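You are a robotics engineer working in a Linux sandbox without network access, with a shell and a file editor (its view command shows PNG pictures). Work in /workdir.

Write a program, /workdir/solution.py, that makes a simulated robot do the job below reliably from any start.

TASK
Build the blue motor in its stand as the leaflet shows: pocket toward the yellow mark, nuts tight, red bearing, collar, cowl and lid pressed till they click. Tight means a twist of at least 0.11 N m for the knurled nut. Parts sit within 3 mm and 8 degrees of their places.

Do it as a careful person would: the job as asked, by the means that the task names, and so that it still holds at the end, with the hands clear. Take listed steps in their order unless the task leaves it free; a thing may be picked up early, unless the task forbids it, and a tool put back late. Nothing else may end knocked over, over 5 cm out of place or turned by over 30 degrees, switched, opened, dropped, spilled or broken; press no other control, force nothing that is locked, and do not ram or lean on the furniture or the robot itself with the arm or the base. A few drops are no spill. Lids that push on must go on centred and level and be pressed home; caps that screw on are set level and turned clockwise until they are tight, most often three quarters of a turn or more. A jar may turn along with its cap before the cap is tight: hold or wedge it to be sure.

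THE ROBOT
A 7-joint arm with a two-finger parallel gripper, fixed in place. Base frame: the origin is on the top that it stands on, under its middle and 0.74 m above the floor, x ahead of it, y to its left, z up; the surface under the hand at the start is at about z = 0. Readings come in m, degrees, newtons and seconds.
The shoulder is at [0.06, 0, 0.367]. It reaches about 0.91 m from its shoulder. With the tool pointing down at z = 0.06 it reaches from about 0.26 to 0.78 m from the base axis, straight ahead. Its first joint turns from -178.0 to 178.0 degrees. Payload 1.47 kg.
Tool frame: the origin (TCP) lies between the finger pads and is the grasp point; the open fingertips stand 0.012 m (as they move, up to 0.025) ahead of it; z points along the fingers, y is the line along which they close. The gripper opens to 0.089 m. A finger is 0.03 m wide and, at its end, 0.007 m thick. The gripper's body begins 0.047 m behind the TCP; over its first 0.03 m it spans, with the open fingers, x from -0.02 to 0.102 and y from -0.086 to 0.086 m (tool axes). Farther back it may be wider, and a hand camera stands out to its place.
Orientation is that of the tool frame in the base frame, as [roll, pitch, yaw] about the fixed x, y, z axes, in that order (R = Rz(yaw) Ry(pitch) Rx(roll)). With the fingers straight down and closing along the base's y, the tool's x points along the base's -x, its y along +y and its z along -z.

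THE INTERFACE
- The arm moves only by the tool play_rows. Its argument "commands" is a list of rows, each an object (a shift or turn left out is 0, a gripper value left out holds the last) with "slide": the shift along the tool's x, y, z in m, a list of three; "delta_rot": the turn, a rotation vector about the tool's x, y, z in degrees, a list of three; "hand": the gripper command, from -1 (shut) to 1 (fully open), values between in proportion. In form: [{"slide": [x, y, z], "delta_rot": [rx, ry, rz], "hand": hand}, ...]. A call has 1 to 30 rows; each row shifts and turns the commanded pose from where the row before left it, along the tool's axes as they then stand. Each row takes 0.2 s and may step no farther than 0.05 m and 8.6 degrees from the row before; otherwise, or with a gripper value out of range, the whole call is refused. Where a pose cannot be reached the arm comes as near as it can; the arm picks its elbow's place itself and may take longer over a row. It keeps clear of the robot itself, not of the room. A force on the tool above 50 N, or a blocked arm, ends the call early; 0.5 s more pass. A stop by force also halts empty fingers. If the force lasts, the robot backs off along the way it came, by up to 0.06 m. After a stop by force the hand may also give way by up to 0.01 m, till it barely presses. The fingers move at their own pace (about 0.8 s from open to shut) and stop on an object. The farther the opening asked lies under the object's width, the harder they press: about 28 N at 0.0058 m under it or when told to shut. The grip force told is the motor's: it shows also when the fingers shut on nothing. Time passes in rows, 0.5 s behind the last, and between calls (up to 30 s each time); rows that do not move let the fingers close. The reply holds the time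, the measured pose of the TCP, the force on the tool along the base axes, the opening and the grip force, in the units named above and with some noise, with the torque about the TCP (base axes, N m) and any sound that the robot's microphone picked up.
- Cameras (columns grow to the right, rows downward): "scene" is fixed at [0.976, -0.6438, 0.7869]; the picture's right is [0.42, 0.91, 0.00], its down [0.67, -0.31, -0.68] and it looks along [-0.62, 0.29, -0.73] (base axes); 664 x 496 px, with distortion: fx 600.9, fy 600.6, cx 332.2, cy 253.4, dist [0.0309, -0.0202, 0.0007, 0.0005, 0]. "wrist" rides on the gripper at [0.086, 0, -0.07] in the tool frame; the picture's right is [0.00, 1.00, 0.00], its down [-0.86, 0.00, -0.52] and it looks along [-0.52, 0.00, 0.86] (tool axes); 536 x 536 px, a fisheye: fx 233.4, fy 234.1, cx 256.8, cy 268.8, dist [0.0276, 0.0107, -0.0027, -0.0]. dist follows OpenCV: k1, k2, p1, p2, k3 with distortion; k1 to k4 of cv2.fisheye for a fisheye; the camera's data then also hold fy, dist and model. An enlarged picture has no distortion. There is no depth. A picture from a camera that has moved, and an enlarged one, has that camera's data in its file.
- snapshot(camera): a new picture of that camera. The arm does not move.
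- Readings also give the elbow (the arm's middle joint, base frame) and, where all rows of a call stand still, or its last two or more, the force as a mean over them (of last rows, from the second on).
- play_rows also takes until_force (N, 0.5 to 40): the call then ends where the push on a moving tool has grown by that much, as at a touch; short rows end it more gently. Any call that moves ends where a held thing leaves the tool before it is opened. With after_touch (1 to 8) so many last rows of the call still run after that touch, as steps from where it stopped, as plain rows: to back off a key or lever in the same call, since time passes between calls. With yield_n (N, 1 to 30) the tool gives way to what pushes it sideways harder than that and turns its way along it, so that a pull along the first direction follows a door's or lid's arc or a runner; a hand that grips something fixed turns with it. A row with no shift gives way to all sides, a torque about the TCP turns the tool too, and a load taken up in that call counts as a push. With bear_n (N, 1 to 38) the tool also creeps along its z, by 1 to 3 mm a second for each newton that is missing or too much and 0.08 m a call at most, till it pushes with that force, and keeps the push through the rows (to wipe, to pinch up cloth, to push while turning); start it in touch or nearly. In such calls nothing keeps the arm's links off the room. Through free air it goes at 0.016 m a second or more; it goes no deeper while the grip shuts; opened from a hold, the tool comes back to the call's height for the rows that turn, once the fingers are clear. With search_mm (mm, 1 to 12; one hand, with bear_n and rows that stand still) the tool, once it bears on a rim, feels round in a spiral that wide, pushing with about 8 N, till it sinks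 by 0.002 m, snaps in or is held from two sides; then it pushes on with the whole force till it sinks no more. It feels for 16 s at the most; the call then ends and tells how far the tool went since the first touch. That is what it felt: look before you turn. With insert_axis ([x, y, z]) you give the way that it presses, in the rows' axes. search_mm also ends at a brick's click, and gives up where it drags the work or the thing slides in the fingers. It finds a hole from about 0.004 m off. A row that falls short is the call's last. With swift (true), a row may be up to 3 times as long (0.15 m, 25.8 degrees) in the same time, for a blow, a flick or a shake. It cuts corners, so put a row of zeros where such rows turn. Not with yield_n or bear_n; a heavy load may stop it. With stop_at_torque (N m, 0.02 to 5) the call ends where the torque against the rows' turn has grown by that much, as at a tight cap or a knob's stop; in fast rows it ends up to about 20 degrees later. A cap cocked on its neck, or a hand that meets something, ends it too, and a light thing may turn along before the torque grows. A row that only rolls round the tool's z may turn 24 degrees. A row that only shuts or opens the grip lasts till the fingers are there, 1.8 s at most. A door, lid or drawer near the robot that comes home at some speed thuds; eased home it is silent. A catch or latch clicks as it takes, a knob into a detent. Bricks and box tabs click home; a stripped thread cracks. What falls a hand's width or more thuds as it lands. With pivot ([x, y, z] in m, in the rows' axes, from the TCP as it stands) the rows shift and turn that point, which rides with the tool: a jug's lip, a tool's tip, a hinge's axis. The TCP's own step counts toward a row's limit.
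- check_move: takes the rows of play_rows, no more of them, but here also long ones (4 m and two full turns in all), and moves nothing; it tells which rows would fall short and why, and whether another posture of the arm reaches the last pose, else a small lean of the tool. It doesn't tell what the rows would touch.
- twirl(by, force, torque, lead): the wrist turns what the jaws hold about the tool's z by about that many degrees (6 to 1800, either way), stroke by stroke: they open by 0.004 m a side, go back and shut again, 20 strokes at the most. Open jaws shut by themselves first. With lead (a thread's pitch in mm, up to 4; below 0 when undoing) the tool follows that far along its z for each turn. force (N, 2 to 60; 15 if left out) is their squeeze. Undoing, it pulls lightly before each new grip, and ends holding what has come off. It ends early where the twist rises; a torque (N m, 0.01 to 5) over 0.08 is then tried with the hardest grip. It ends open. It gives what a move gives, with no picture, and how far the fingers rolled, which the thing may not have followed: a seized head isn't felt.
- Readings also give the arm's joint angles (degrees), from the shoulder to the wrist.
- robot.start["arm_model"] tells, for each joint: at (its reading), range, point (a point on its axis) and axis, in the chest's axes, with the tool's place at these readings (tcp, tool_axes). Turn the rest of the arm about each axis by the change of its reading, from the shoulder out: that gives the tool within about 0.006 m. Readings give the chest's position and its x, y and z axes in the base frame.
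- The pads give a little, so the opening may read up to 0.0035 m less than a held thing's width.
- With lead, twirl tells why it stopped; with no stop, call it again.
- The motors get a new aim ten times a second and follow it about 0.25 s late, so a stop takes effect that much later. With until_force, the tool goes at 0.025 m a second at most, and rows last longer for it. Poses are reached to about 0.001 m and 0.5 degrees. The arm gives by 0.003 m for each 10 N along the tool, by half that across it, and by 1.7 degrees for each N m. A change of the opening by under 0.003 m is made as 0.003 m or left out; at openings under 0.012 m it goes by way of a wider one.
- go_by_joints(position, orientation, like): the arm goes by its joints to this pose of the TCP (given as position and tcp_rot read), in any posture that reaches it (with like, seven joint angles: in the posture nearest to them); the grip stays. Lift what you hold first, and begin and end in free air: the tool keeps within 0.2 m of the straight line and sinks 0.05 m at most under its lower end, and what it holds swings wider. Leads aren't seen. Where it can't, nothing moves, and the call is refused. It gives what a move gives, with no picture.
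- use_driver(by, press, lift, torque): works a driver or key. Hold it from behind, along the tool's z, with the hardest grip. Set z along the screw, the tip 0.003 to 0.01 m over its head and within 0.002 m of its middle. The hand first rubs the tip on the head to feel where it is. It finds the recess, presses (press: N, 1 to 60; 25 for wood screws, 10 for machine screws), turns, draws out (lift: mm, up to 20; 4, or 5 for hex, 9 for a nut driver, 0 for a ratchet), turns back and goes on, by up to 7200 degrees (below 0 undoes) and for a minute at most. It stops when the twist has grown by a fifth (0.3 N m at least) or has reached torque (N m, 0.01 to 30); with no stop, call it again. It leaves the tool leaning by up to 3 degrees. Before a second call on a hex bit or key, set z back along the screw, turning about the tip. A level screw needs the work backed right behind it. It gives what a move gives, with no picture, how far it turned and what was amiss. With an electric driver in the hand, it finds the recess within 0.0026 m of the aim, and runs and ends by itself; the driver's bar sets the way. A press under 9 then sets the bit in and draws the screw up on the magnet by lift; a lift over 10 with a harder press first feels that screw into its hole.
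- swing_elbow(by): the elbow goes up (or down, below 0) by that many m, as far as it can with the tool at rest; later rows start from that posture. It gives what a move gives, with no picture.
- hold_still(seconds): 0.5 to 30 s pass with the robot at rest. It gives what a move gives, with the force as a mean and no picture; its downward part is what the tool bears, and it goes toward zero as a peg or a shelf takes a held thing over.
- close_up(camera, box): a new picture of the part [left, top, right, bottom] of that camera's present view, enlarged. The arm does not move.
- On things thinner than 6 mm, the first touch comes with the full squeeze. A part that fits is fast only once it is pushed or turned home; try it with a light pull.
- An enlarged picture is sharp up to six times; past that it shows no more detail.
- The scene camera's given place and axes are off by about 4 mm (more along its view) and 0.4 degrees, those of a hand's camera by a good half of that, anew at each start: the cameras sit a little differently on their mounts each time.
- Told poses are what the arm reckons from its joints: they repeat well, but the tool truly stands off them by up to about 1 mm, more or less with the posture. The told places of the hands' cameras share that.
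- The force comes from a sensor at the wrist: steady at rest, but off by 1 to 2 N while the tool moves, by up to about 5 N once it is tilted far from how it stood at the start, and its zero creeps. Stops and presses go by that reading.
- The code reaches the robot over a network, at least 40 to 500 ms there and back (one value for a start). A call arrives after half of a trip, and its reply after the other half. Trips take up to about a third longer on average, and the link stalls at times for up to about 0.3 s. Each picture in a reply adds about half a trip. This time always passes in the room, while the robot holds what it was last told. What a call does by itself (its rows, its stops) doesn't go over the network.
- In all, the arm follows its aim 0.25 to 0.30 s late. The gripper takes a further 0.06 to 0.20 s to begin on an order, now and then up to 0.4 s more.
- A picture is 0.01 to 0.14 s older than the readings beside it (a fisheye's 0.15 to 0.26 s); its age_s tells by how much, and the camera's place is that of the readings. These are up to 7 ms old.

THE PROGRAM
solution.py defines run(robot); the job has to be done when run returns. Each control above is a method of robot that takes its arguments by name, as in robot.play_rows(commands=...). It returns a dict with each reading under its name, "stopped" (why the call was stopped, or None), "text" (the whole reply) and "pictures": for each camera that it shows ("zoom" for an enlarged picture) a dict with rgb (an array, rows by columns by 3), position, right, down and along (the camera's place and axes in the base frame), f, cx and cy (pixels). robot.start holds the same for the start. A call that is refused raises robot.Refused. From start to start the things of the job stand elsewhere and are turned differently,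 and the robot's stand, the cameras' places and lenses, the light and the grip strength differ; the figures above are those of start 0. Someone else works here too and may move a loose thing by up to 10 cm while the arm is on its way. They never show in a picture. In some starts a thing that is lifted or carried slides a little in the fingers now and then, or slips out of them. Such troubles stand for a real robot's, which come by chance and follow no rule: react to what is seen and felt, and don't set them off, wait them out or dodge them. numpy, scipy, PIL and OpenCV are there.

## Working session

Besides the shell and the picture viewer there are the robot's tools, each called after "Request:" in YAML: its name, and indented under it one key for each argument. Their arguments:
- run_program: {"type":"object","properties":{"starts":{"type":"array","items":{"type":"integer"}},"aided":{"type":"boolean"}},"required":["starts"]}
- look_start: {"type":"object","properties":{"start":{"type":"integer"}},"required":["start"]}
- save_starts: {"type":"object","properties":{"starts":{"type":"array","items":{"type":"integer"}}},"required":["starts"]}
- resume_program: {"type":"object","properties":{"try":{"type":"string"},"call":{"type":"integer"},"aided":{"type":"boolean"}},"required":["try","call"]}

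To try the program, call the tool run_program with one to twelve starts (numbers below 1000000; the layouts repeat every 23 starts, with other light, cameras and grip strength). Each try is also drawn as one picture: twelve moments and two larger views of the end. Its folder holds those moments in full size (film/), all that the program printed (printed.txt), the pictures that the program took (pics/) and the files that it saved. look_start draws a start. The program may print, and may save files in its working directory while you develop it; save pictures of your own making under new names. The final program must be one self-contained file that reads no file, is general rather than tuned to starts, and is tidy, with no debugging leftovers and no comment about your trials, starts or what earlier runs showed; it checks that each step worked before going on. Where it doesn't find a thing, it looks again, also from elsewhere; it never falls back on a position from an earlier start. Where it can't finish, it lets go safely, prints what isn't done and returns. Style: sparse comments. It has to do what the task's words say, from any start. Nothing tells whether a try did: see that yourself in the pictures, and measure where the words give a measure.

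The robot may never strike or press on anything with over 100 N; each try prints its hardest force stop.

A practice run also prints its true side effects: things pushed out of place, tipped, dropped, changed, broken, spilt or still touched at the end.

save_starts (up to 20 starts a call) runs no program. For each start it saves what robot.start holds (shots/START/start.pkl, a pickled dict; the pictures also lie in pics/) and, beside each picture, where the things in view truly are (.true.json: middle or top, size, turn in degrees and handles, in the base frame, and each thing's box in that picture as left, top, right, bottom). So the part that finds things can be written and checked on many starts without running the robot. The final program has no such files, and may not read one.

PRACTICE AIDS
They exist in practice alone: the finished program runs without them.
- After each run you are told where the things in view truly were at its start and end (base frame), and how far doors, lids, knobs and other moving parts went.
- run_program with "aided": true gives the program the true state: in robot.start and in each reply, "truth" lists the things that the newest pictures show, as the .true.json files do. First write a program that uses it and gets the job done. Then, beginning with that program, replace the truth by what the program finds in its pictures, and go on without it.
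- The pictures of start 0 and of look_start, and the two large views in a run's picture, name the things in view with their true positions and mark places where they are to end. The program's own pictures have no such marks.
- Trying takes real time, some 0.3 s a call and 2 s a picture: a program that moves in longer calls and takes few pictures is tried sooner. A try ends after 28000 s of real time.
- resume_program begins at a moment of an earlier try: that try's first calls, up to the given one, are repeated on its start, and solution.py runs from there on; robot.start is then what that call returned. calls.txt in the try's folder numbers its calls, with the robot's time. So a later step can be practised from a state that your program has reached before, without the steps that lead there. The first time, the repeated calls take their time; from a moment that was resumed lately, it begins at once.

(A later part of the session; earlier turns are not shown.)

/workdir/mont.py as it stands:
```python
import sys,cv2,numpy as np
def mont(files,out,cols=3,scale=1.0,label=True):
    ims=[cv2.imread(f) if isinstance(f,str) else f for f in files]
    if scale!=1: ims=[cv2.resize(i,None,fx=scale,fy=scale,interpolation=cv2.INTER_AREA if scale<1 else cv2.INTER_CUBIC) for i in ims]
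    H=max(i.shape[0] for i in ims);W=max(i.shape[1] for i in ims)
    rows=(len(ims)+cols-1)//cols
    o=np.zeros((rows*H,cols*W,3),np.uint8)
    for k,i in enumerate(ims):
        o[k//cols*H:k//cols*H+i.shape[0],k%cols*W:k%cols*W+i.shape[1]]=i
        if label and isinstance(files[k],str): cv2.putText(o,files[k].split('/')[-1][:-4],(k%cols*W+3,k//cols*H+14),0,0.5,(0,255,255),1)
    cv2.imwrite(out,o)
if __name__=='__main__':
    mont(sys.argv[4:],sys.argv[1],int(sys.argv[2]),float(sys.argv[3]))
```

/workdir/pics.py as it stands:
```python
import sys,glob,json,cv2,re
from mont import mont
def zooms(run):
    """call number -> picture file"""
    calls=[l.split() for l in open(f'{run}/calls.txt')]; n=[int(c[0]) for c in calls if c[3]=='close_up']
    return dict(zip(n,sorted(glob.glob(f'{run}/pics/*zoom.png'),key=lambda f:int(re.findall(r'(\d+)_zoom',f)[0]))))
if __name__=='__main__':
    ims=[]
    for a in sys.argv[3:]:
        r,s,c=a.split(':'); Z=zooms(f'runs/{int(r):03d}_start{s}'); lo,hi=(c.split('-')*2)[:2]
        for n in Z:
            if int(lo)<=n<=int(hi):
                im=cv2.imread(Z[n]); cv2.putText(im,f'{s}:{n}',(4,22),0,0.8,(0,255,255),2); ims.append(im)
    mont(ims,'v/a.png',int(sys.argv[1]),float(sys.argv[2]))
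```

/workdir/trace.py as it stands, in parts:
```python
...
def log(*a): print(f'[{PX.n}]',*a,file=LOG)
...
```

```bash
cd /workdir && grep -v "twirl\|sweep" runs/023_start0/log.txt | grep -v "bear [0-9]* yield" | cut -c1-190 | sed 's/; the commanded.*//; s/ extra: \[\]//'
```

```text
[52] survey [ 398.6 -224.9    0. ] -0.1 mount [-0.3  2.  -1.7 -3.  -2.9  3.2] knurl:0.99 colla:0.99 knurl:0.97 lid:1.00 drive:0.75 stato:0.60 rotor:1.00 red b:1.00 knurl:0.97 cowl:0.98 knurl
[57] measure collar [-77.   60.4   0. ] 0.99 TRUE [-75.6  59.8   4. ] z[0.0, 0.008] tilt0 yaw43.0
[69] lift collar [-77.1  60.2   0. ] cost 4.0 tilt 0 roll 31 w 14.8 [11.7 -0.  25.4] 
[72]    * play_rows {'until_force': 3} stopped in row 12: the force on the tool changed by as much as was asked
[74] set_down [-44.9 119.5   0. ]
[79] measure drive end shield [-168.4   85.8    0. ] 0.89 TRUE [-166.7   85.7   40. ] z[0.0, 0.079] tilt0 yaw130.0
[88] lift drive end shield [-168.4   85.7    0. ] cost 0.6 tilt 0 roll 34 w 79.5 [-0.1 -0.  73.3] 
[90]   in hand drive d [-0.7 -0.1  0. ] yaw 0.1 q 0.88 [-168.5   85.3   -0.1] w 79.5 TRUE [-167.7   85.7   40. ] z[0.0, 0.079] tilt0 yaw130.0
[94]   in hand drive d [-0.2  0.9 -0. ] yaw 0.0 q 0.88 [ 0.4  0.8 64.2] w 79.5 TRUE [  1.4  -0.1 104. ] z[0.064, 0.144] tilt0 yaw90.0
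[104]   locate drive end shield [-0.  -0.5 40. ] yaw -0.1 q 1.00 TRUE [ 1.4 -1.1 80. ] z[0.04, 0.119] tilt0 yaw90.0
[104] DONE drive end shield t 183 shaft 
[109] measure MISS red bearing [  60.8 -145.7    0. ] 1.00 TRUE [  61.6 -146.     4. ] z[0.0, 0.008] tilt0 yaw-106.0
[114] measure red bearing [  60.6 -146.1    0. ] 1.00 TRUE [  61.6 -146.     4. ] z[0.0, 0.008] tilt0 yaw-106.0
[126] lift red bearing [  60.6 -146.1    0. ] cost 0.0 tilt 0 roll 0 w 26.0 [ 0.2  0.  26.7] 
[128]   in hand red b d [-0.7  1.  -0. ] yaw -43.5 q 0.62 [  60.8 -145.8    0. ] w 26.0 TRUE [  61.6 -147.     4. ] z[0.0, 0.008] tilt0 yaw-106.0
[132]   in hand red b d [-1.1  0.3  0. ] yaw -22.9 q 0.15 [  0.3   0.  133.5] w 26.0 TRUE [  1.4  -0.1 138. ] z[0.133, 0.142] tilt0 yaw-64.0
[147]    * play_rows {'bear_n': 25, 'yield_n': 3} mean force: [-2.67, 1.06, 24.36] | heard: snap
[151]   locate red bearing [-0.6 -0.  44. ] yaw -0.2 q 1.00 TRUE [ 0.4 -0.1 48. ] z[0.044, 0.052] tilt0 yaw-62.0
[151] DONE red bearing t 269 shaft 
[156] measure stator [-275.5   54.1    0. ] 0.66 TRUE [-281.6   38.5   25. ] z[0.0, 0.05] tilt0 yaw-27.0
[159]    * swing_elbow {'by': 0.2} out of reach, approached as far as the arm can: row 1
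[166] lift stator [-275.5   54.     0. ] cost 2.8 tilt -15 roll 0 w 61.9 [15.2 -0.  55.6] 
[170]    * play_rows {'until_force': 3} stopped in row 12: the force on the tool changed by as much as was asked
[172] set_down [-239.5  -60.     0. ]
[177] measure stator [-240.2  -60.8    0. ] 1.00 TRUE [-246.5  -75.4   25. ] z[0.0, 0.05] tilt0 yaw-28.0
[189] lift stator [-240.4  -60.9    0. ] cost 0.7 tilt 0 roll 43 w 61.9 [-0.1  0.  54.6] 
[191]   in hand stato d [-0.6  0.6  0. ] yaw -1.3 q 0.58 [-240.2  -60.4   -0. ] w 61.9 TRUE [-246.5  -75.4   25. ] z[0.0, 0.05] tilt0 yaw-28.0
[195]   in hand stato d [-0.7 -0.   0. ] yaw -0.8 q 0.60 [ -0.9  -0.1 134.3] w 61.9 TRUE [  0.5 -17.1 159. ] z[0.134, 0.184] tilt0 yaw0.0
[205]   locate stator [-1.   0.1 49. ] yaw -0.1 q 0.88 TRUE [  0.5 -16.1  74. ] z[0.049, 0.099] tilt0 yaw0.0
[205] DONE stator t 379 shaft 
[210] measure rotor [ -12.3 -124.     0. ] 0.99 TRUE [ -10.4 -124.1   64. ] z[0.0, 0.128] tilt0 yaw-56.0
[222] lift rotor [ -12.4 -123.8    0. ] cost 0.0 tilt 0 roll 0 w 7.6 [ -0.3   0.  112.6] 
[224]   in hand rotor d [-0.6  1.   0. ] yaw -0.0 q 0.57 [ -11.9 -123.4   -0. ] w 7.6 TRUE [ -11.4 -124.1   64. ] z[0.0, 0.128] tilt0 yaw-56.0
[227]   in hand rotor d [-0.4 -0.2 -0. ] yaw -0.0 q 0.56 [ -0.3   0.2 133.2] w 7.6 TRUE [  1.4  -0.1 197. ] z[0.133, 0.261] tilt0 yaw-9.0
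[237]   locate rotor [-0.4  0.2 10. ] yaw 12.4 q 0.40 TRUE [ 1.4 -0.1 74. ] z[0.01, 0.138] tilt0 yaw-9.0
[237] DONE rotor t 440 shaft [-0.5  0.2 -0. ]
[242] measure spacer [ 221.8 -141.7    0. ] 0.68 TRUE [ 223.6 -141.8    4. ] z[0.0, 0.007] tilt0 yaw-162.0
[251] lift spacer [ 221.5 -141.8    0. ] cost 0.0 tilt 0 roll 0 w 14.8 [ 1.7 -0.  25.1] 
[253]   in hand space d [ 0.5  0.9 -0. ] yaw 0.0 q 0.73 [ 221.2 -142.3    0. ] w 14.8 TRUE [ 222.6 -143.8    4. ] z[0.0, 0.007] tilt0 yaw-162.0
[257]   in hand space d [-0.1 -0.1 -0. ] yaw -23.5 q 0.75 [ -2.2   0.1 151.1] w 14.8 TRUE [ -0.6  -0.1 155. ] z[0.151, 0.158] tilt0 yaw-128.0
[265]   locate spacer [-0.4  0.4 90. ] yaw -32.8 q 0.25 TRUE [ 1.4 -0.1 94. ] z[0.09, 0.097] tilt0 yaw-126.0
[268]   locate spacer [-0.2 -0.2 90. ] yaw -0.2 q 0.72 TRUE [ 1.4 -0.1 94. ] z[0.09, 0.097] tilt0 yaw-126.0
[268] DONE spacer t 501 shaft [-0.2 -0.1  0. ]
[273] measure green bearing [308.1 -54.8   0. ] 0.96 TRUE [309.5 -54.7   4. ] z[0.0, 0.007] tilt0 yaw99.0
[286] lift FAIL green bearing [308.1 -54.9   0. ] cost 0.0 tilt 0 roll 0 w 34.7 None 2TRUE [309.5 -54.7   4. ] z[0.0, 0.007] tilt0 yaw99.0
[291] measure MISS green bearing [308.1 -54.9   0. ] 0.00 TRUE [253.5 -21.8   4. ] z[0.0, 0.007] tilt0 yaw97.0
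[296] measure green bearing [251.6 -21.5   0. ] 0.92 TRUE [253.5 -21.8   4. ] z[0.0, 0.007] tilt0 yaw97.0
[305] lift green bearing [251.6 -21.5   0. ] cost 0.0 tilt 0 roll 0 w 21.6 [ 0.7 -0.  25.6] 
[307]   in hand green d [0.1 0.5 0. ] yaw 29.8 q 0.48 [251.3 -22.1   0. ] w 21.6 TRUE [252.5 -22.8   4. ] z[0.0, 0.007] tilt0 yaw97.0
[311]   in hand green d [-0.8 -0.2  0. ] yaw 28.4 q 0.00 [ -0.9   0.1 151.6] w 21.6 TRUE [  0.4  -0.1 155. ] z[0.152, 0.159] tilt0 yaw120.0
[320]   locate green bearing [-0.  -0.1 97. ] yaw -10.6 q 0.67 TRUE [  1.4  -0.1 101. ] z[0.097, 0.104] tilt0 yaw120.0
[320] DONE green bearing t 589 shaft [-0.2 -0.1  0. ]
[325] measure fan end shield [ 300.2 -128.6    0. ] 0.96 TRUE [ 301.6 -128.7    9. ] z[0.0, 0.017] tilt0 yaw-89.0
[337] lift fan end shield [ 300.2 -128.6    0. ] cost 2.8 tilt 10 roll 30 w 64.1 [-7.3  0.  27. ] 
[343] set_down [286.4  90.1   0. ]
[348] measure fan end shield [285.7  90.7   0. ] 1.00 TRUE [287.3  90.3   9. ] z[0.0, 0.017] tilt0 yaw-72.0
[357] lift fan end shield [285.6  90.7   0. ] cost 0.5 tilt 0 roll 30 w 64.1 [-0.1  0.  23.8] 
[359]   in hand fan e d [-0.6 -0.1 -0. ] yaw 0.1 q 0.99 [285.6  90.8   0. ] w 64.1 TRUE [286.3  91.3   9. ] z[0.0, 0.017] tilt0 yaw-72.0
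[363]   in hand fan e d [-0.3  0.2 -0. ] yaw 0.0 q 0.96 [ -0.8   0.3 152.6] w 64.1 TRUE [  0.4  -0.1 161. ] z[0.152, 0.17] tilt0 yaw-90.0
[370]   locate fan end shield [-0.4 -0.3 96. ] yaw -0.3 q 0.92 TRUE [  1.4  -0.1 105. ] z[0.096, 0.113] tilt0 yaw-90.0
[370] DONE fan end shield t 688 shaft [-0.2  0.1 -0. ]
[375] measure knurled nut [ 87.2 -87.7   0. ] 1.00 TRUE [ 88.6 -88.    7. ] z[0.0, 0.014] tilt0 yaw-172.0
[385] lift knurled nut [ 87.2 -87.8   0. ] cost 0.0 tilt 0 roll 0 w 16.0 [ 0.1 -0.  31.6] 
[387]   in hand knurl d [-0.4  0.8  0. ] yaw -2.2 q 0.93 [ 87. -88.   0.] w 16.0 TRUE [ 87.6 -89.    7. ] z[0.0, 0.014] tilt0 yaw-172.0
[390]   in hand knurl d [-0.9  0.3  0. ] yaw 1.5 q 0.76 [ 26.4  26.  153.2] w 16.0 TRUE [ 27.4  25.9 160. ] z[0.153, 0.167] tilt0 yaw-136.0
[411] DONE knurled nut t 918 shaft [-0.2  0.1 -0. ]
[416] measure knurled nut [-122.3 -186.1    0. ] 0.99 TRUE [-121.3 -186.3    7. ] z[0.0, 0.014] tilt0 yaw16.0
[425] lift knurled nut [-122.4 -186.2    0. ] cost 0.0 tilt 0 roll 0 w 15.7 [ 0.   0.  31.8] 
[427]   in hand knurl d [-0.6  1.4  0. ] yaw -26.1 q 0.84 [-122.3 -186.1   -0. ] w 15.7 TRUE [-122.3 -187.3    7. ] z[0.0, 0.014] tilt1 yaw16.0
[431]   in hand knurl d [-0.9  0.  -0. ] yaw 7.7 q 0.90 [-27.3 -27.2 153. ] w 15.7 TRUE [-26.5 -27.1 160. ] z[0.153, 0.167] tilt1 yaw78.0
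[448] DONE knurled nut t 1151 shaft [-0.2  0.1 -0. ]
[450]    * swing_elbow {'by': 0.2} out of reach, approached as far as the arm can: row 1
[454] measure knurled nut [ 132.1 -198.2    0. ] 0.99 TRUE [ 133.7 -198.9    7. ] z[0.0, 0.014] tilt0 yaw-74.0
[457]    * swing_elbow {'by': 0.2} out of reach, approached as far as the arm can: row 1
[464] lift knurled nut [ 132.  -198.2    0. ] cost 0.0 tilt 0 roll 0 w 15.7 [ 0.4  0.  32.1] 
[466]   in hand knurl d [-0.5  0.9 -0. ] yaw -1.6 q 0.94 [ 132.2 -198.     0. ] w 15.7 TRUE [ 132.7 -198.9    7. ] z[0.0, 0.014] tilt1 yaw-75.0
[470]   in hand knurl d [-1.   0.2  0. ] yaw -15.9 q 0.84 [-26.2  26.3 153.9] w 15.7 TRUE [-25.6  25.9 161. ] z[0.154, 0.168] tilt1 yaw-33.0
[494] DONE knurled nut t 1389 shaft [-0.2  0.1 -0. ]
[499] measure knurled nut [-258.7 -189.7    0. ] 0.99 TRUE [-257.3 -190.4    7. ] z[0.0, 0.014] tilt0 yaw-118.0
[510] lift knurled nut [-258.7 -189.7    0. ] cost 0.0 tilt 0 roll 0 w 16.0 [-0.1 -0.  31.4] 
[512]   in hand knurl d [-0.2  1.5  0. ] yaw 18.6 q 0.89 [-259.1 -189.8    0. ] w 16.0 TRUE [-259.3 -190.4    7. ] z[0.0, 0.014] tilt0 yaw-117.0
[516]   in hand knurl d [-1.4 -0.1  0. ] yaw -0.5 q 0.72 [ 25.9 -26.6 152.2] w 16.0 TRUE [ 26.5 -27.1 159. ] z[0.152, 0.166] tilt0 yaw-38.0
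[536] DONE knurled nut t 1615 shaft [-0.2  0.1 -0. ]
[541] measure fan [ 68.1 169.6   0. ] 0.96 TRUE [ 69.2 169.    6. ] z[0.0, 0.012] tilt0 yaw-32.0
[550] lift fan [ 68.1 169.6   0. ] cost 0.0 tilt 0 roll 0 w 42.3 [-0.7 -0.  24.9] 
[552]   in hand fan d [-0.   0.1 -0. ] yaw 4.8 q 0.83 [ 68.1 169.5   0. ] w 42.3 TRUE [ 69.2 169.    6. ] z[0.0, 0.012] tilt0 yaw-32.0
[556]   in hand fan d [-0.1  0.2 -0. ] yaw 6.6 q 0.81 [ -0.1   0.1 153.1] w 42.3 TRUE [  1.4  -0.1 159. ] z[0.153, 0.165] tilt0 yaw-25.0
[564]   locate fan [ -0.1  -0.1 114.7] yaw -6.5 q 0.82 TRUE [  1.4  -0.1 121. ] z[0.115, 0.127] tilt0 yaw-25.0
[564] DONE fan t 1665 shaft [-0.2 -0.1 -0. ]
[569] measure collar [-45.1 120.    0. ] 1.00 TRUE [-43.7 119.8   4. ] z[0.0, 0.008] tilt0 yaw55.0
[581] lift collar [-45.1 119.6   0. ] cost 0.0 tilt 0 roll 0 w 14.8 [ 0.3  0.  26.3] 
[583]   in hand colla d [-0.3  0.5 -0. ] yaw -30.1 q 0.88 [-45.1 119.7   0. ] w 14.8 TRUE [-43.7 119.8   4. ] z[0.0, 0.008] tilt0 yaw55.0
[586]   in hand colla d [-1.7  0.2 -0. ] yaw 45.6 q 0.00 [  0.3  -0.2 152.5] w 14.8 TRUE [  1.4  -0.1 157. ] z[0.153, 0.161] tilt0 yaw75.0
[606]    * play_rows {'bear_n': 25, 'yield_n': 3} mean force: [-2.92, 1.61, 24.2] | heard: snap
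[610]   locate collar [ -0.1  -0.3 127. ] yaw 42.3 q 0.33 TRUE [  1.4  -0.1 131. ] z[0.127, 0.135] tilt0 yaw75.0
[610] DONE collar t 1744 shaft [-0.2 -0.1 -0. ]
[615] measure cowl [171.4 -73.4   0. ] 0.99 TRUE [172.5 -73.9  18. ] z[0.0, 0.036] tilt0 yaw-66.0
[624] lift cowl [171.4 -73.4   0. ] cost 0.0 tilt 0 roll 0 w 56.8 [-0.6  0.  42. ] 
[626]   in hand cowl d [ 0.  1. -0.] yaw 0.0 q 0.94 [171.6 -73.    0. ] w 56.8 TRUE [172.5 -73.9  18. ] z[0.0, 0.036] tilt0 yaw-66.0
[630]   in hand cowl d [-0.4  0.3  0. ] yaw -0.0 q 0.93 [ -0.2   0.7 152.9] w 56.8 TRUE [  1.4   0.9 171. ] z[0.153, 0.189] tilt1 yaw-36.0
[642]    * play_rows {'bear_n': 20, 'yield_n': 3} mean force: [-2.86, 1.23, 19.2] | heard: snap
[646]   locate cowl [ -0.2   0.2 107. ] yaw -0.3 q 0.96 TRUE [  1.4  -0.1 125. ] z[0.107, 0.143] tilt0 yaw-36.0
[646] DONE cowl t 1814 shaft [-0.2 -0.1 -0. ]
[651] measure capacitor [103.  -24.9   0. ] 1.00 TRUE [104.5 -25.   22. ] z[0.0, 0.044] tilt0 yaw134.0
[660] lift capacitor [103.  -24.8   0. ] cost 0.0 tilt 0 roll 0 w 22.1 [-0.4 -0.  57.5] 
[662]   in hand capac d [-0.5  0.5  0. ] yaw -0.0 q 0.78 [102.7 -25.3   0. ] w 22.1 TRUE [103.5 -26.   22. ] z[0.0, 0.044] tilt0 yaw134.0
[665]   in hand capac d [0.3 1.5 0. ] yaw -0.0 q 0.70 [ -1.3 -50.  158.1] w 22.1 TRUE [ -1.5 -51.1 180. ] z[0.158, 0.202] tilt0 yaw74.0
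[673]   locate capacitor [ -1.4 -49.2  53. ] yaw -0.3 q 1.00 TRUE [  0.5 -49.1  75. ] z[0.053, 0.097] tilt0 yaw73.0
[673] DONE capacitor t 1863 shaft [-0.2 -0.1 -0. ]
[675]    * swing_elbow {'by': 0.2} out of reach, approached as far as the arm can: row 1
[679] measure lid [-114.8  -84.6    0. ] 1.00 TRUE [-113.5  -85.2    9. ] z[0.0, 0.018] tilt0 yaw15.0
[690] lift lid [-114.8  -84.6    0. ] cost 0.0 tilt 0 roll 0 w 29.7 [ 0.1 -0.  30.8] 
[692]   in hand lid d [0.8 1.1 0. ] yaw -0.0 q 0.55 [-114.9  -84.7    0. ] w 29.7 TRUE [-114.5  -85.2    9. ] z[0.0, 0.018] tilt0 yaw14.0
[695]   in hand lid d [2.2 1.3 0. ] yaw -0.0 q 0.58 [ -1.1 -49.6 157.7] w 29.7 TRUE [ -0.5 -50.1 167. ] z[0.157, 0.176] tilt0 yaw-21.0
[711]    * play_rows {'bear_n': 11, 'yield_n': 3} mean force: [-2.38, 1.77, 10.6] | heard: snap
[715]   locate lid [ -1.  -48.7  83. ] yaw -0.3 q 1.00 TRUE [  0.5 -49.1  92. ] z[0.083, 0.101] tilt0 yaw-21.0
[715] DONE lid t 1938 shaft [-0.2 -0.1 -0. ]
```

View /workdir/runs/023_start0/film.png

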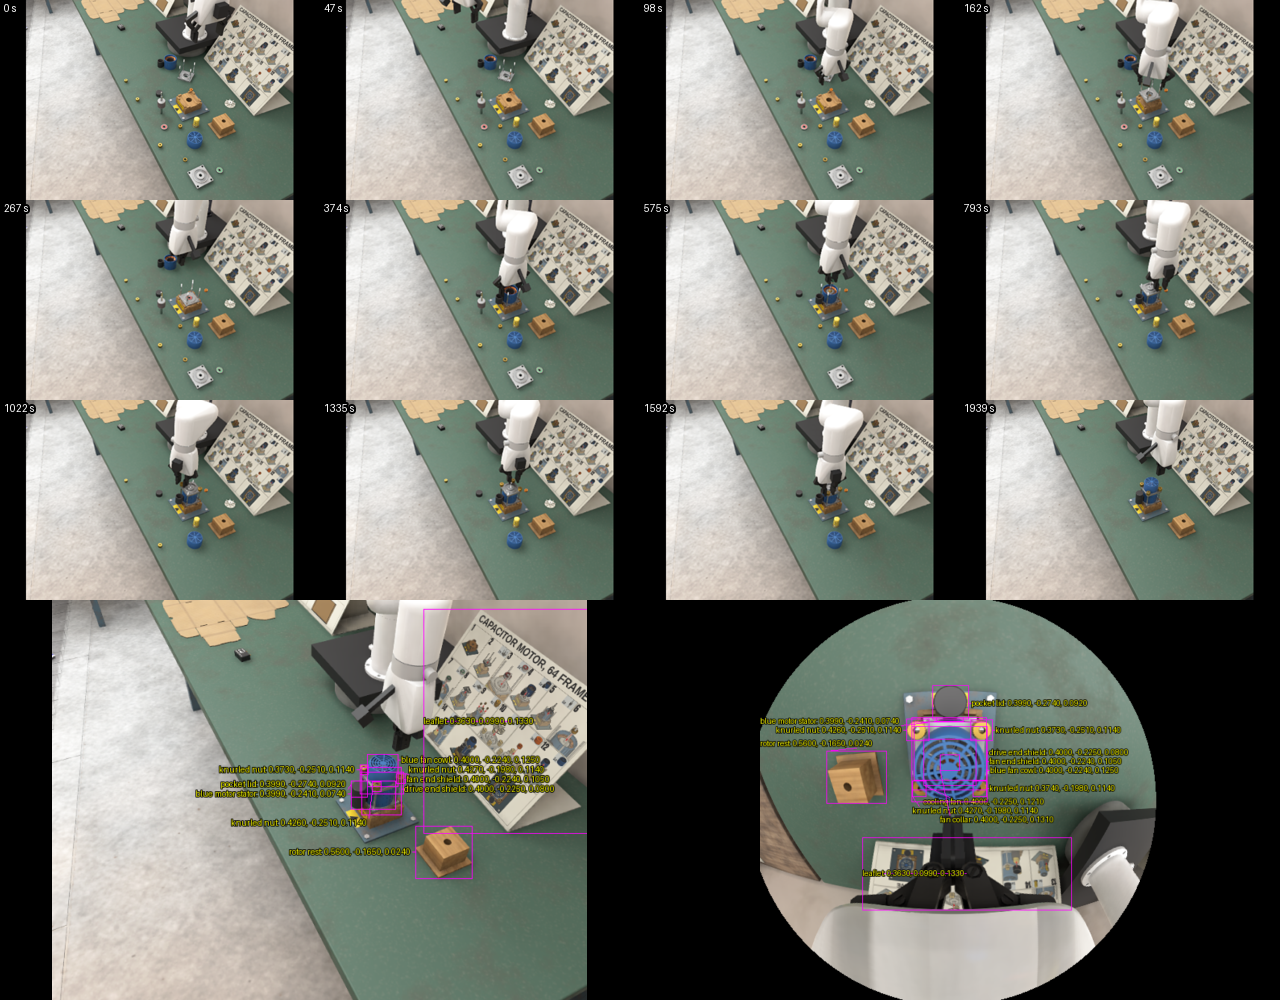

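```bash
cd /workdir && cat > lg.sh <<'E'
#!/bin/bash
# lg.sh run start [pattern]
grep -E "${3:-.}" runs/$(printf %03d $1)_start$2/log.txt | grep -v "swing_elbow\|twirl\|changed by as much" | sed 's/; the commanded.*//; s/ extra: \[\]//; s/  */ /g' | cut -c1-${W:-170}
E
chmod +x lg.sh; ./lg.sh 23 3 | grep -v "bear \|sweep" | sed -n '1,16p;34,60p'; echo; ./lg.sh 23 6 | grep -v "bear \|sweep\|in hand" | head -32 | W=260 cat
```

```text
[52] survey [ 158.3 -406.3 0. ] -44.9 mount [ 1.7 2.4 -3.3 -2.1 1.3 -0.5] drive:0.98 stato:0.60 capac:0.67 rotor:1.00 knurl:0.99 red b:0.99 knurl:0.98 colla:0.97 knurl:0.
[57] measure green bearing [ 2.3 94.4 0. ] 0.92 TRUE [ 3.2 95.5 4. ] z[0.0, 0.007] tilt0 yaw50.0
[69] lift green bearing [ 2.5 94.6 0. ] cost 1.9 tilt 0 roll -60 w 21.9 [ 0.1 0. 26.2] 
[74] set_down [ 75.2 105.4 0. ]
[79] measure drive end shield [-159. -76.2 0. ] 0.98 TRUE [-158.3 -75.4 40. ] z[0.0, 0.079] tilt0 yaw-79.0
[88] lift drive end shield [-158.8 -76.2 0. ] cost 0.4 tilt 0 roll -23 w 79.7 [ 0.4 -0. 73.5] 
[90] in hand drive d [-0.3 1.2 0. ] yaw 0.1 q 0.87 [-158.9 -76.3 -0. ] w 79.7 TRUE [-159. -76.1 40. ] z[0.0, 0.079] tilt0 yaw-79.0
[91] * play_rows {} stopped in row 13: the held thing left the tool
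[91] TROUBLE Slipped('a part slipped out of the fingers') drive end shield [-97. -57. 39.4]
[99] after TRUE [-111.6 -61.4 40. ] z[0.0, 0.079] tilt0 yaw-68.0
[104] measure drive end shield [-113. -62.2 0. ] 0.96 TRUE [-111.6 -61.4 40. ] z[0.0, 0.079] tilt0 yaw-68.0
[113] lift drive end shield [-112.8 -62.1 0. ] cost 0.3 tilt 0 roll -19 w 79.7 [-0.2 -0. 73.7] 
[115] in hand drive d [-0.2 0.7 0. ] yaw -0.0 q 0.89 [-112.9 -62.2 0. ] w 79.7 TRUE [-113. -61.4 40. ] z[0.0, 0.079] tilt0 yaw-68.0
[118] in hand drive d [-0.8 1.1 0. ] yaw 0.0 q 0.88 [-0.1 -0.1 64.6] w 79.7 TRUE [ -0.5 -0. 104. ] z[0.065, 0.144] tilt0 yaw-45.0
[126] locate drive end shield [ 0.3 -0.6 40. ] yaw -0.2 q 1.00 TRUE [ 0.9 -0. 80. ] z[0.04, 0.119] tilt0 yaw-45.0
[126] DONE drive end shield t 151 shaft 
[239] lift rotor [120.7 181.7 0. ] cost 0.0 tilt 0 roll 0 w 7.6 [ -1.2 0. 112.1] 
[241] in hand rotor d [0. 0.5 0. ] yaw -0.0 q 0.56 [120.7 181.8 -0. ] w 7.6 TRUE [122.1 181.5 64. ] z[0.0, 0.128] tilt0 yaw-163.0
[245] in hand rotor d [ 0.5 -0.1 0. ] yaw -0.0 q 0.62 [ -0.3 0.4 133.8] w 7.6 TRUE [ 1.6 0.7 198. ] z[0.134, 0.262] tilt0 yaw-159.0
[254] locate rotor [-0.2 0.1 10. ] yaw 12.6 q 0.18 TRUE [ 0.2 0.7 74. ] z[0.01, 0.138] tilt0 yaw-160.0
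[257] locate rotor [-0.4 0. 10. ] yaw -17.1 q 0.47 TRUE [ 0.2 0.7 74. ] z[0.01, 0.138] tilt0 yaw-160.0
[257] DONE rotor t 359 shaft [-0.6 0. 0. ]
[262] measure spacer [-38.9 108.5 0. ] 0.74 TRUE [-37.8 109.7 4. ] z[0.0, 0.007] tilt0 yaw49.0 extra: [('space', np.float64(0.3), [171.0, -102.0])]
[273] lift spacer [-38.7 108.6 0. ] cost 0.0 tilt 0 roll 0 w 14.9 [ 0. -0. 27.2] 
[275] in hand space d [-0.2 1.2 -0. ] yaw -0.1 q 0.72 [-38.8 108.2 -0. ] w 14.9 TRUE [-38.5 107.5 4. ] z[0.0, 0.007] tilt0 yaw49.0
[278] in hand space d [ 0.2 0.7 -0. ] yaw 37.8 q 0.07 [ -0.9 0.2 152.9] w 14.9 TRUE [ -0.5 -0. 155. ] z[0.152, 0.159] tilt1 yaw68.0
[287] locate spacer [-0.2 -0. 90. ] yaw 21.7 q 1.00 TRUE [ 0.2 0.7 94. ] z[0.09, 0.097] tilt0 yaw68.0
[287] DONE spacer t 398 shaft [-0.3 -0. -0. ]
[292] measure green bearing [ 74.1 104.8 0. ] 1.00 TRUE [ 75.3 105.2 4. ] z[0.0, 0.007] tilt0 yaw54.0
[301] lift green bearing [ 74. 104.7 0. ] cost 0.0 tilt 0 roll 0 w 21.9 [-0.1 -0. 26.9] 
[303] in hand green d [0.2 0.6 0. ] yaw 24.2 q 0.42 [ 73.7 103.9 0. ] w 21.9 TRUE [ 74.6 103.1 4. ] z[0.0, 0.007] tilt0 yaw54.0
[306] in hand green d [0.2 0.8 0. ] yaw 29.5 q 0.00 [ 0.1 -0.8 153.6] w 21.9 TRUE [ 1.6 -0.7 157. ] z[0.154, 0.161] tilt0 yaw69.0
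[316] locate green bearing [ 0.2 0.1 97. ] yaw -29.2 q 0.01 TRUE [ 0.2 0.7 101. ] z[0.097, 0.104] tilt0 yaw69.0
[319] locate green bearing [ 0.3 0.7 97. ] yaw -8.1 q 0.23 TRUE [ 0.2 0.7 101. ] z[0.097, 0.104] tilt0 yaw69.0
[322] locate green bearing [-0.2 0.7 97. ] yaw 30.2 q 0.10 TRUE [ 0.2 0.7 101. ] z[0.097, 0.104] tilt0 yaw69.0

[55] survey [370.6 195.7 0. ] 44.9 mount [-2.5 -2.5 2.6 -0.8 1.5 1.8] lid:1.00 red b:0.95 drive:0.85 knurl:0.83 rotor:0.79 knurl:0.79 knurl:0.71 rotor:1.00 colla:0.96 spa
[61] measure spacer [-36.7 84.5 0. ] 0.96 TRUE [-37.1 82.6 4. ] z[0.0, 0.007] tilt0 yaw-64.0
[70] lift spacer [-36.5 84.3 0. ] cost 3.0 tilt 0 roll -91 w 14.7 [ 6.2 0. 25.8] 
[75] set_down [-29.9 120.4 0. ]
[80] measure drive end shield [-143.1 -42.7 0. ] 0.93 TRUE [-143.6 -44.2 40. ] z[0.0, 0.079] tilt0 yaw-145.0
[91] lift drive end shield [-143.1 -42.6 0. ] cost 0.4 tilt 0 roll -25 w 79.5 [-0.1 0. 73. ] 
[108] locate drive end shield [ 0.5 -0.7 40. ] yaw -0.1 q 1.00 TRUE [-0.1 -2.2 80. ] z[0.04, 0.119] tilt0 yaw-135.0
[108] DONE drive end shield t 132 shaft 
[113] measure red bearing [-216.4 -55.3 0. ] 0.95 TRUE [-217.1 -57.1 4. ] z[0.0, 0.008] tilt0 yaw58.0
[125] lift red bearing [-216.3 -55.8 0. ] cost 1.8 tilt -8 roll 0 w 25.5 [ 4.5 -0. 27.1] 
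[130] set_down [ -90.3 -165. 0. ]
[135] measure red bearing [ -90.2 -163.8 0. ] 1.00 TRUE [ -90.3 -165. 4. ] z[0.0, 0.008] tilt0 yaw59.0
[147] lift red bearing [ -90.2 -163.7 0. ] cost 0.0 tilt 0 roll 0 w 25.5 [-1.1 -0. 27.2] 
[174] * play_rows {'bear_n': 25, 'yield_n': 3} mean force: [-2.54, -1.18, 24.45] | heard: snap
[178] locate red bearing [-0.8 -0.3 44. ] yaw -0.1 q 1.00 TRUE [-0.9 -1.5 48. ] z[0.044, 0.052] tilt0 yaw100.0
[178] DONE red bearing t 231 shaft 
[184] measure MISS stator [-235.5 53.3 0. ] 0.00 TRUE [-237.1 34.8 25. ] z[0.0, 0.05] tilt0 yaw42.0
[246] measure MISS stator [-235.5 53.3 0. ] 0.00 TRUE [-237.1 34.8 25. ] z[0.0, 0.05] tilt0 yaw42.0
[329] measure MISS stator [-235.5 53.3 0. ] 0.00 TRUE [-237.1 34.8 25. ] z[0.0, 0.05] tilt0 yaw42.0
[414] measure MISS stator [-235.5 53.3 0. ] 0.00 TRUE [-237.1 34.8 25. ] z[0.0, 0.05] tilt0 yaw42.0 extra: [('rotor', np.float64(0.57), [378.0, -36.0])]
[497] measure MISS stator [-235.5 53.3 0. ] 0.00 TRUE [-237.1 34.8 25. ] z[0.0, 0.05] tilt0 yaw42.0 extra: [('rotor', np.float64(0.57), [378.0, -36.0])]
[578] measure MISS stator [-235.5 53.3 0. ] 0.00 TRUE [-237.1 34.8 25. ] z[0.0, 0.05] tilt0 yaw42.0 extra: [('rotor', np.float64(0.58), [378.0, -36.0])]
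[659] measure MISS stator [-235.5 53.3 0. ] 0.00 TRUE [-237.1 34.8 25. ] z[0.0, 0.05] tilt0 yaw42.0 extra: [('rotor', np.float64(0.58), [378.0, -36.0])]
[740] measure MISS stator [-235.5 53.3 0. ] 0.00 TRUE [-237.1 34.8 25. ] z[0.0, 0.05] tilt0 yaw42.0 extra: [('rotor', np.float64(0.58), [378.0, -36.0])]
[821] measure MISS stator [-235.5 53.3 0. ] 0.00 TRUE [-237.1 34.8 25. ] z[0.0, 0.05] tilt0 yaw42.0 extra: [('rotor', np.float64(0.58), [378.0, -36.0]), ('colla', np.floa
[902] measure MISS stator [-235.5 53.3 0. ] 0.00 TRUE [-237.1 34.8 25. ] z[0.0, 0.05] tilt0 yaw42.0 extra: [('rotor', np.float64(0.58), [378.0, -36.0]), ('colla', np.floa
[983] measure MISS stator [-235.5 53.3 0. ] 0.00 TRUE [-237.1 34.8 25. ] z[0.0, 0.05] tilt0 yaw42.0 extra: [('rotor', np.float64(0.58), [378.0, -36.0]), ('colla', np.floa
[1068] measure MISS stator [-235.5 53.3 0. ] 0.00 TRUE [-237.1 34.8 25. ] z[0.0, 0.05] tilt0 yaw42.0 extra: [('rotor', np.float64(0.58), [378.0, -36.0]), ('colla', np.flo
[1153] measure MISS stator [-235.5 53.3 0. ] 0.00 TRUE [-237.1 34.8 25. ] z[0.0, 0.05] tilt0 yaw42.0 extra: [('rotor', np.float64(0.58), [378.0, -36.0]), ('colla', np.flo
[1234] measure MISS stator [-235.5 53.3 0. ] 0.00 TRUE [-237.1 34.8 25. ] z[0.0, 0.05] tilt0 yaw42.0 extra: [('rotor', np.float64(0.58), [378.0, -36.0]), ('colla', np.flo
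```

```bash
cd /workdir && python3 pics.py 5 0.45 23:0:128-132 23:0:307-311 23:0:583-586 23:0:692-695 23:0:265-268 23:0:610 23:0:237 23:3:312-322
```

```text
(no output)
```

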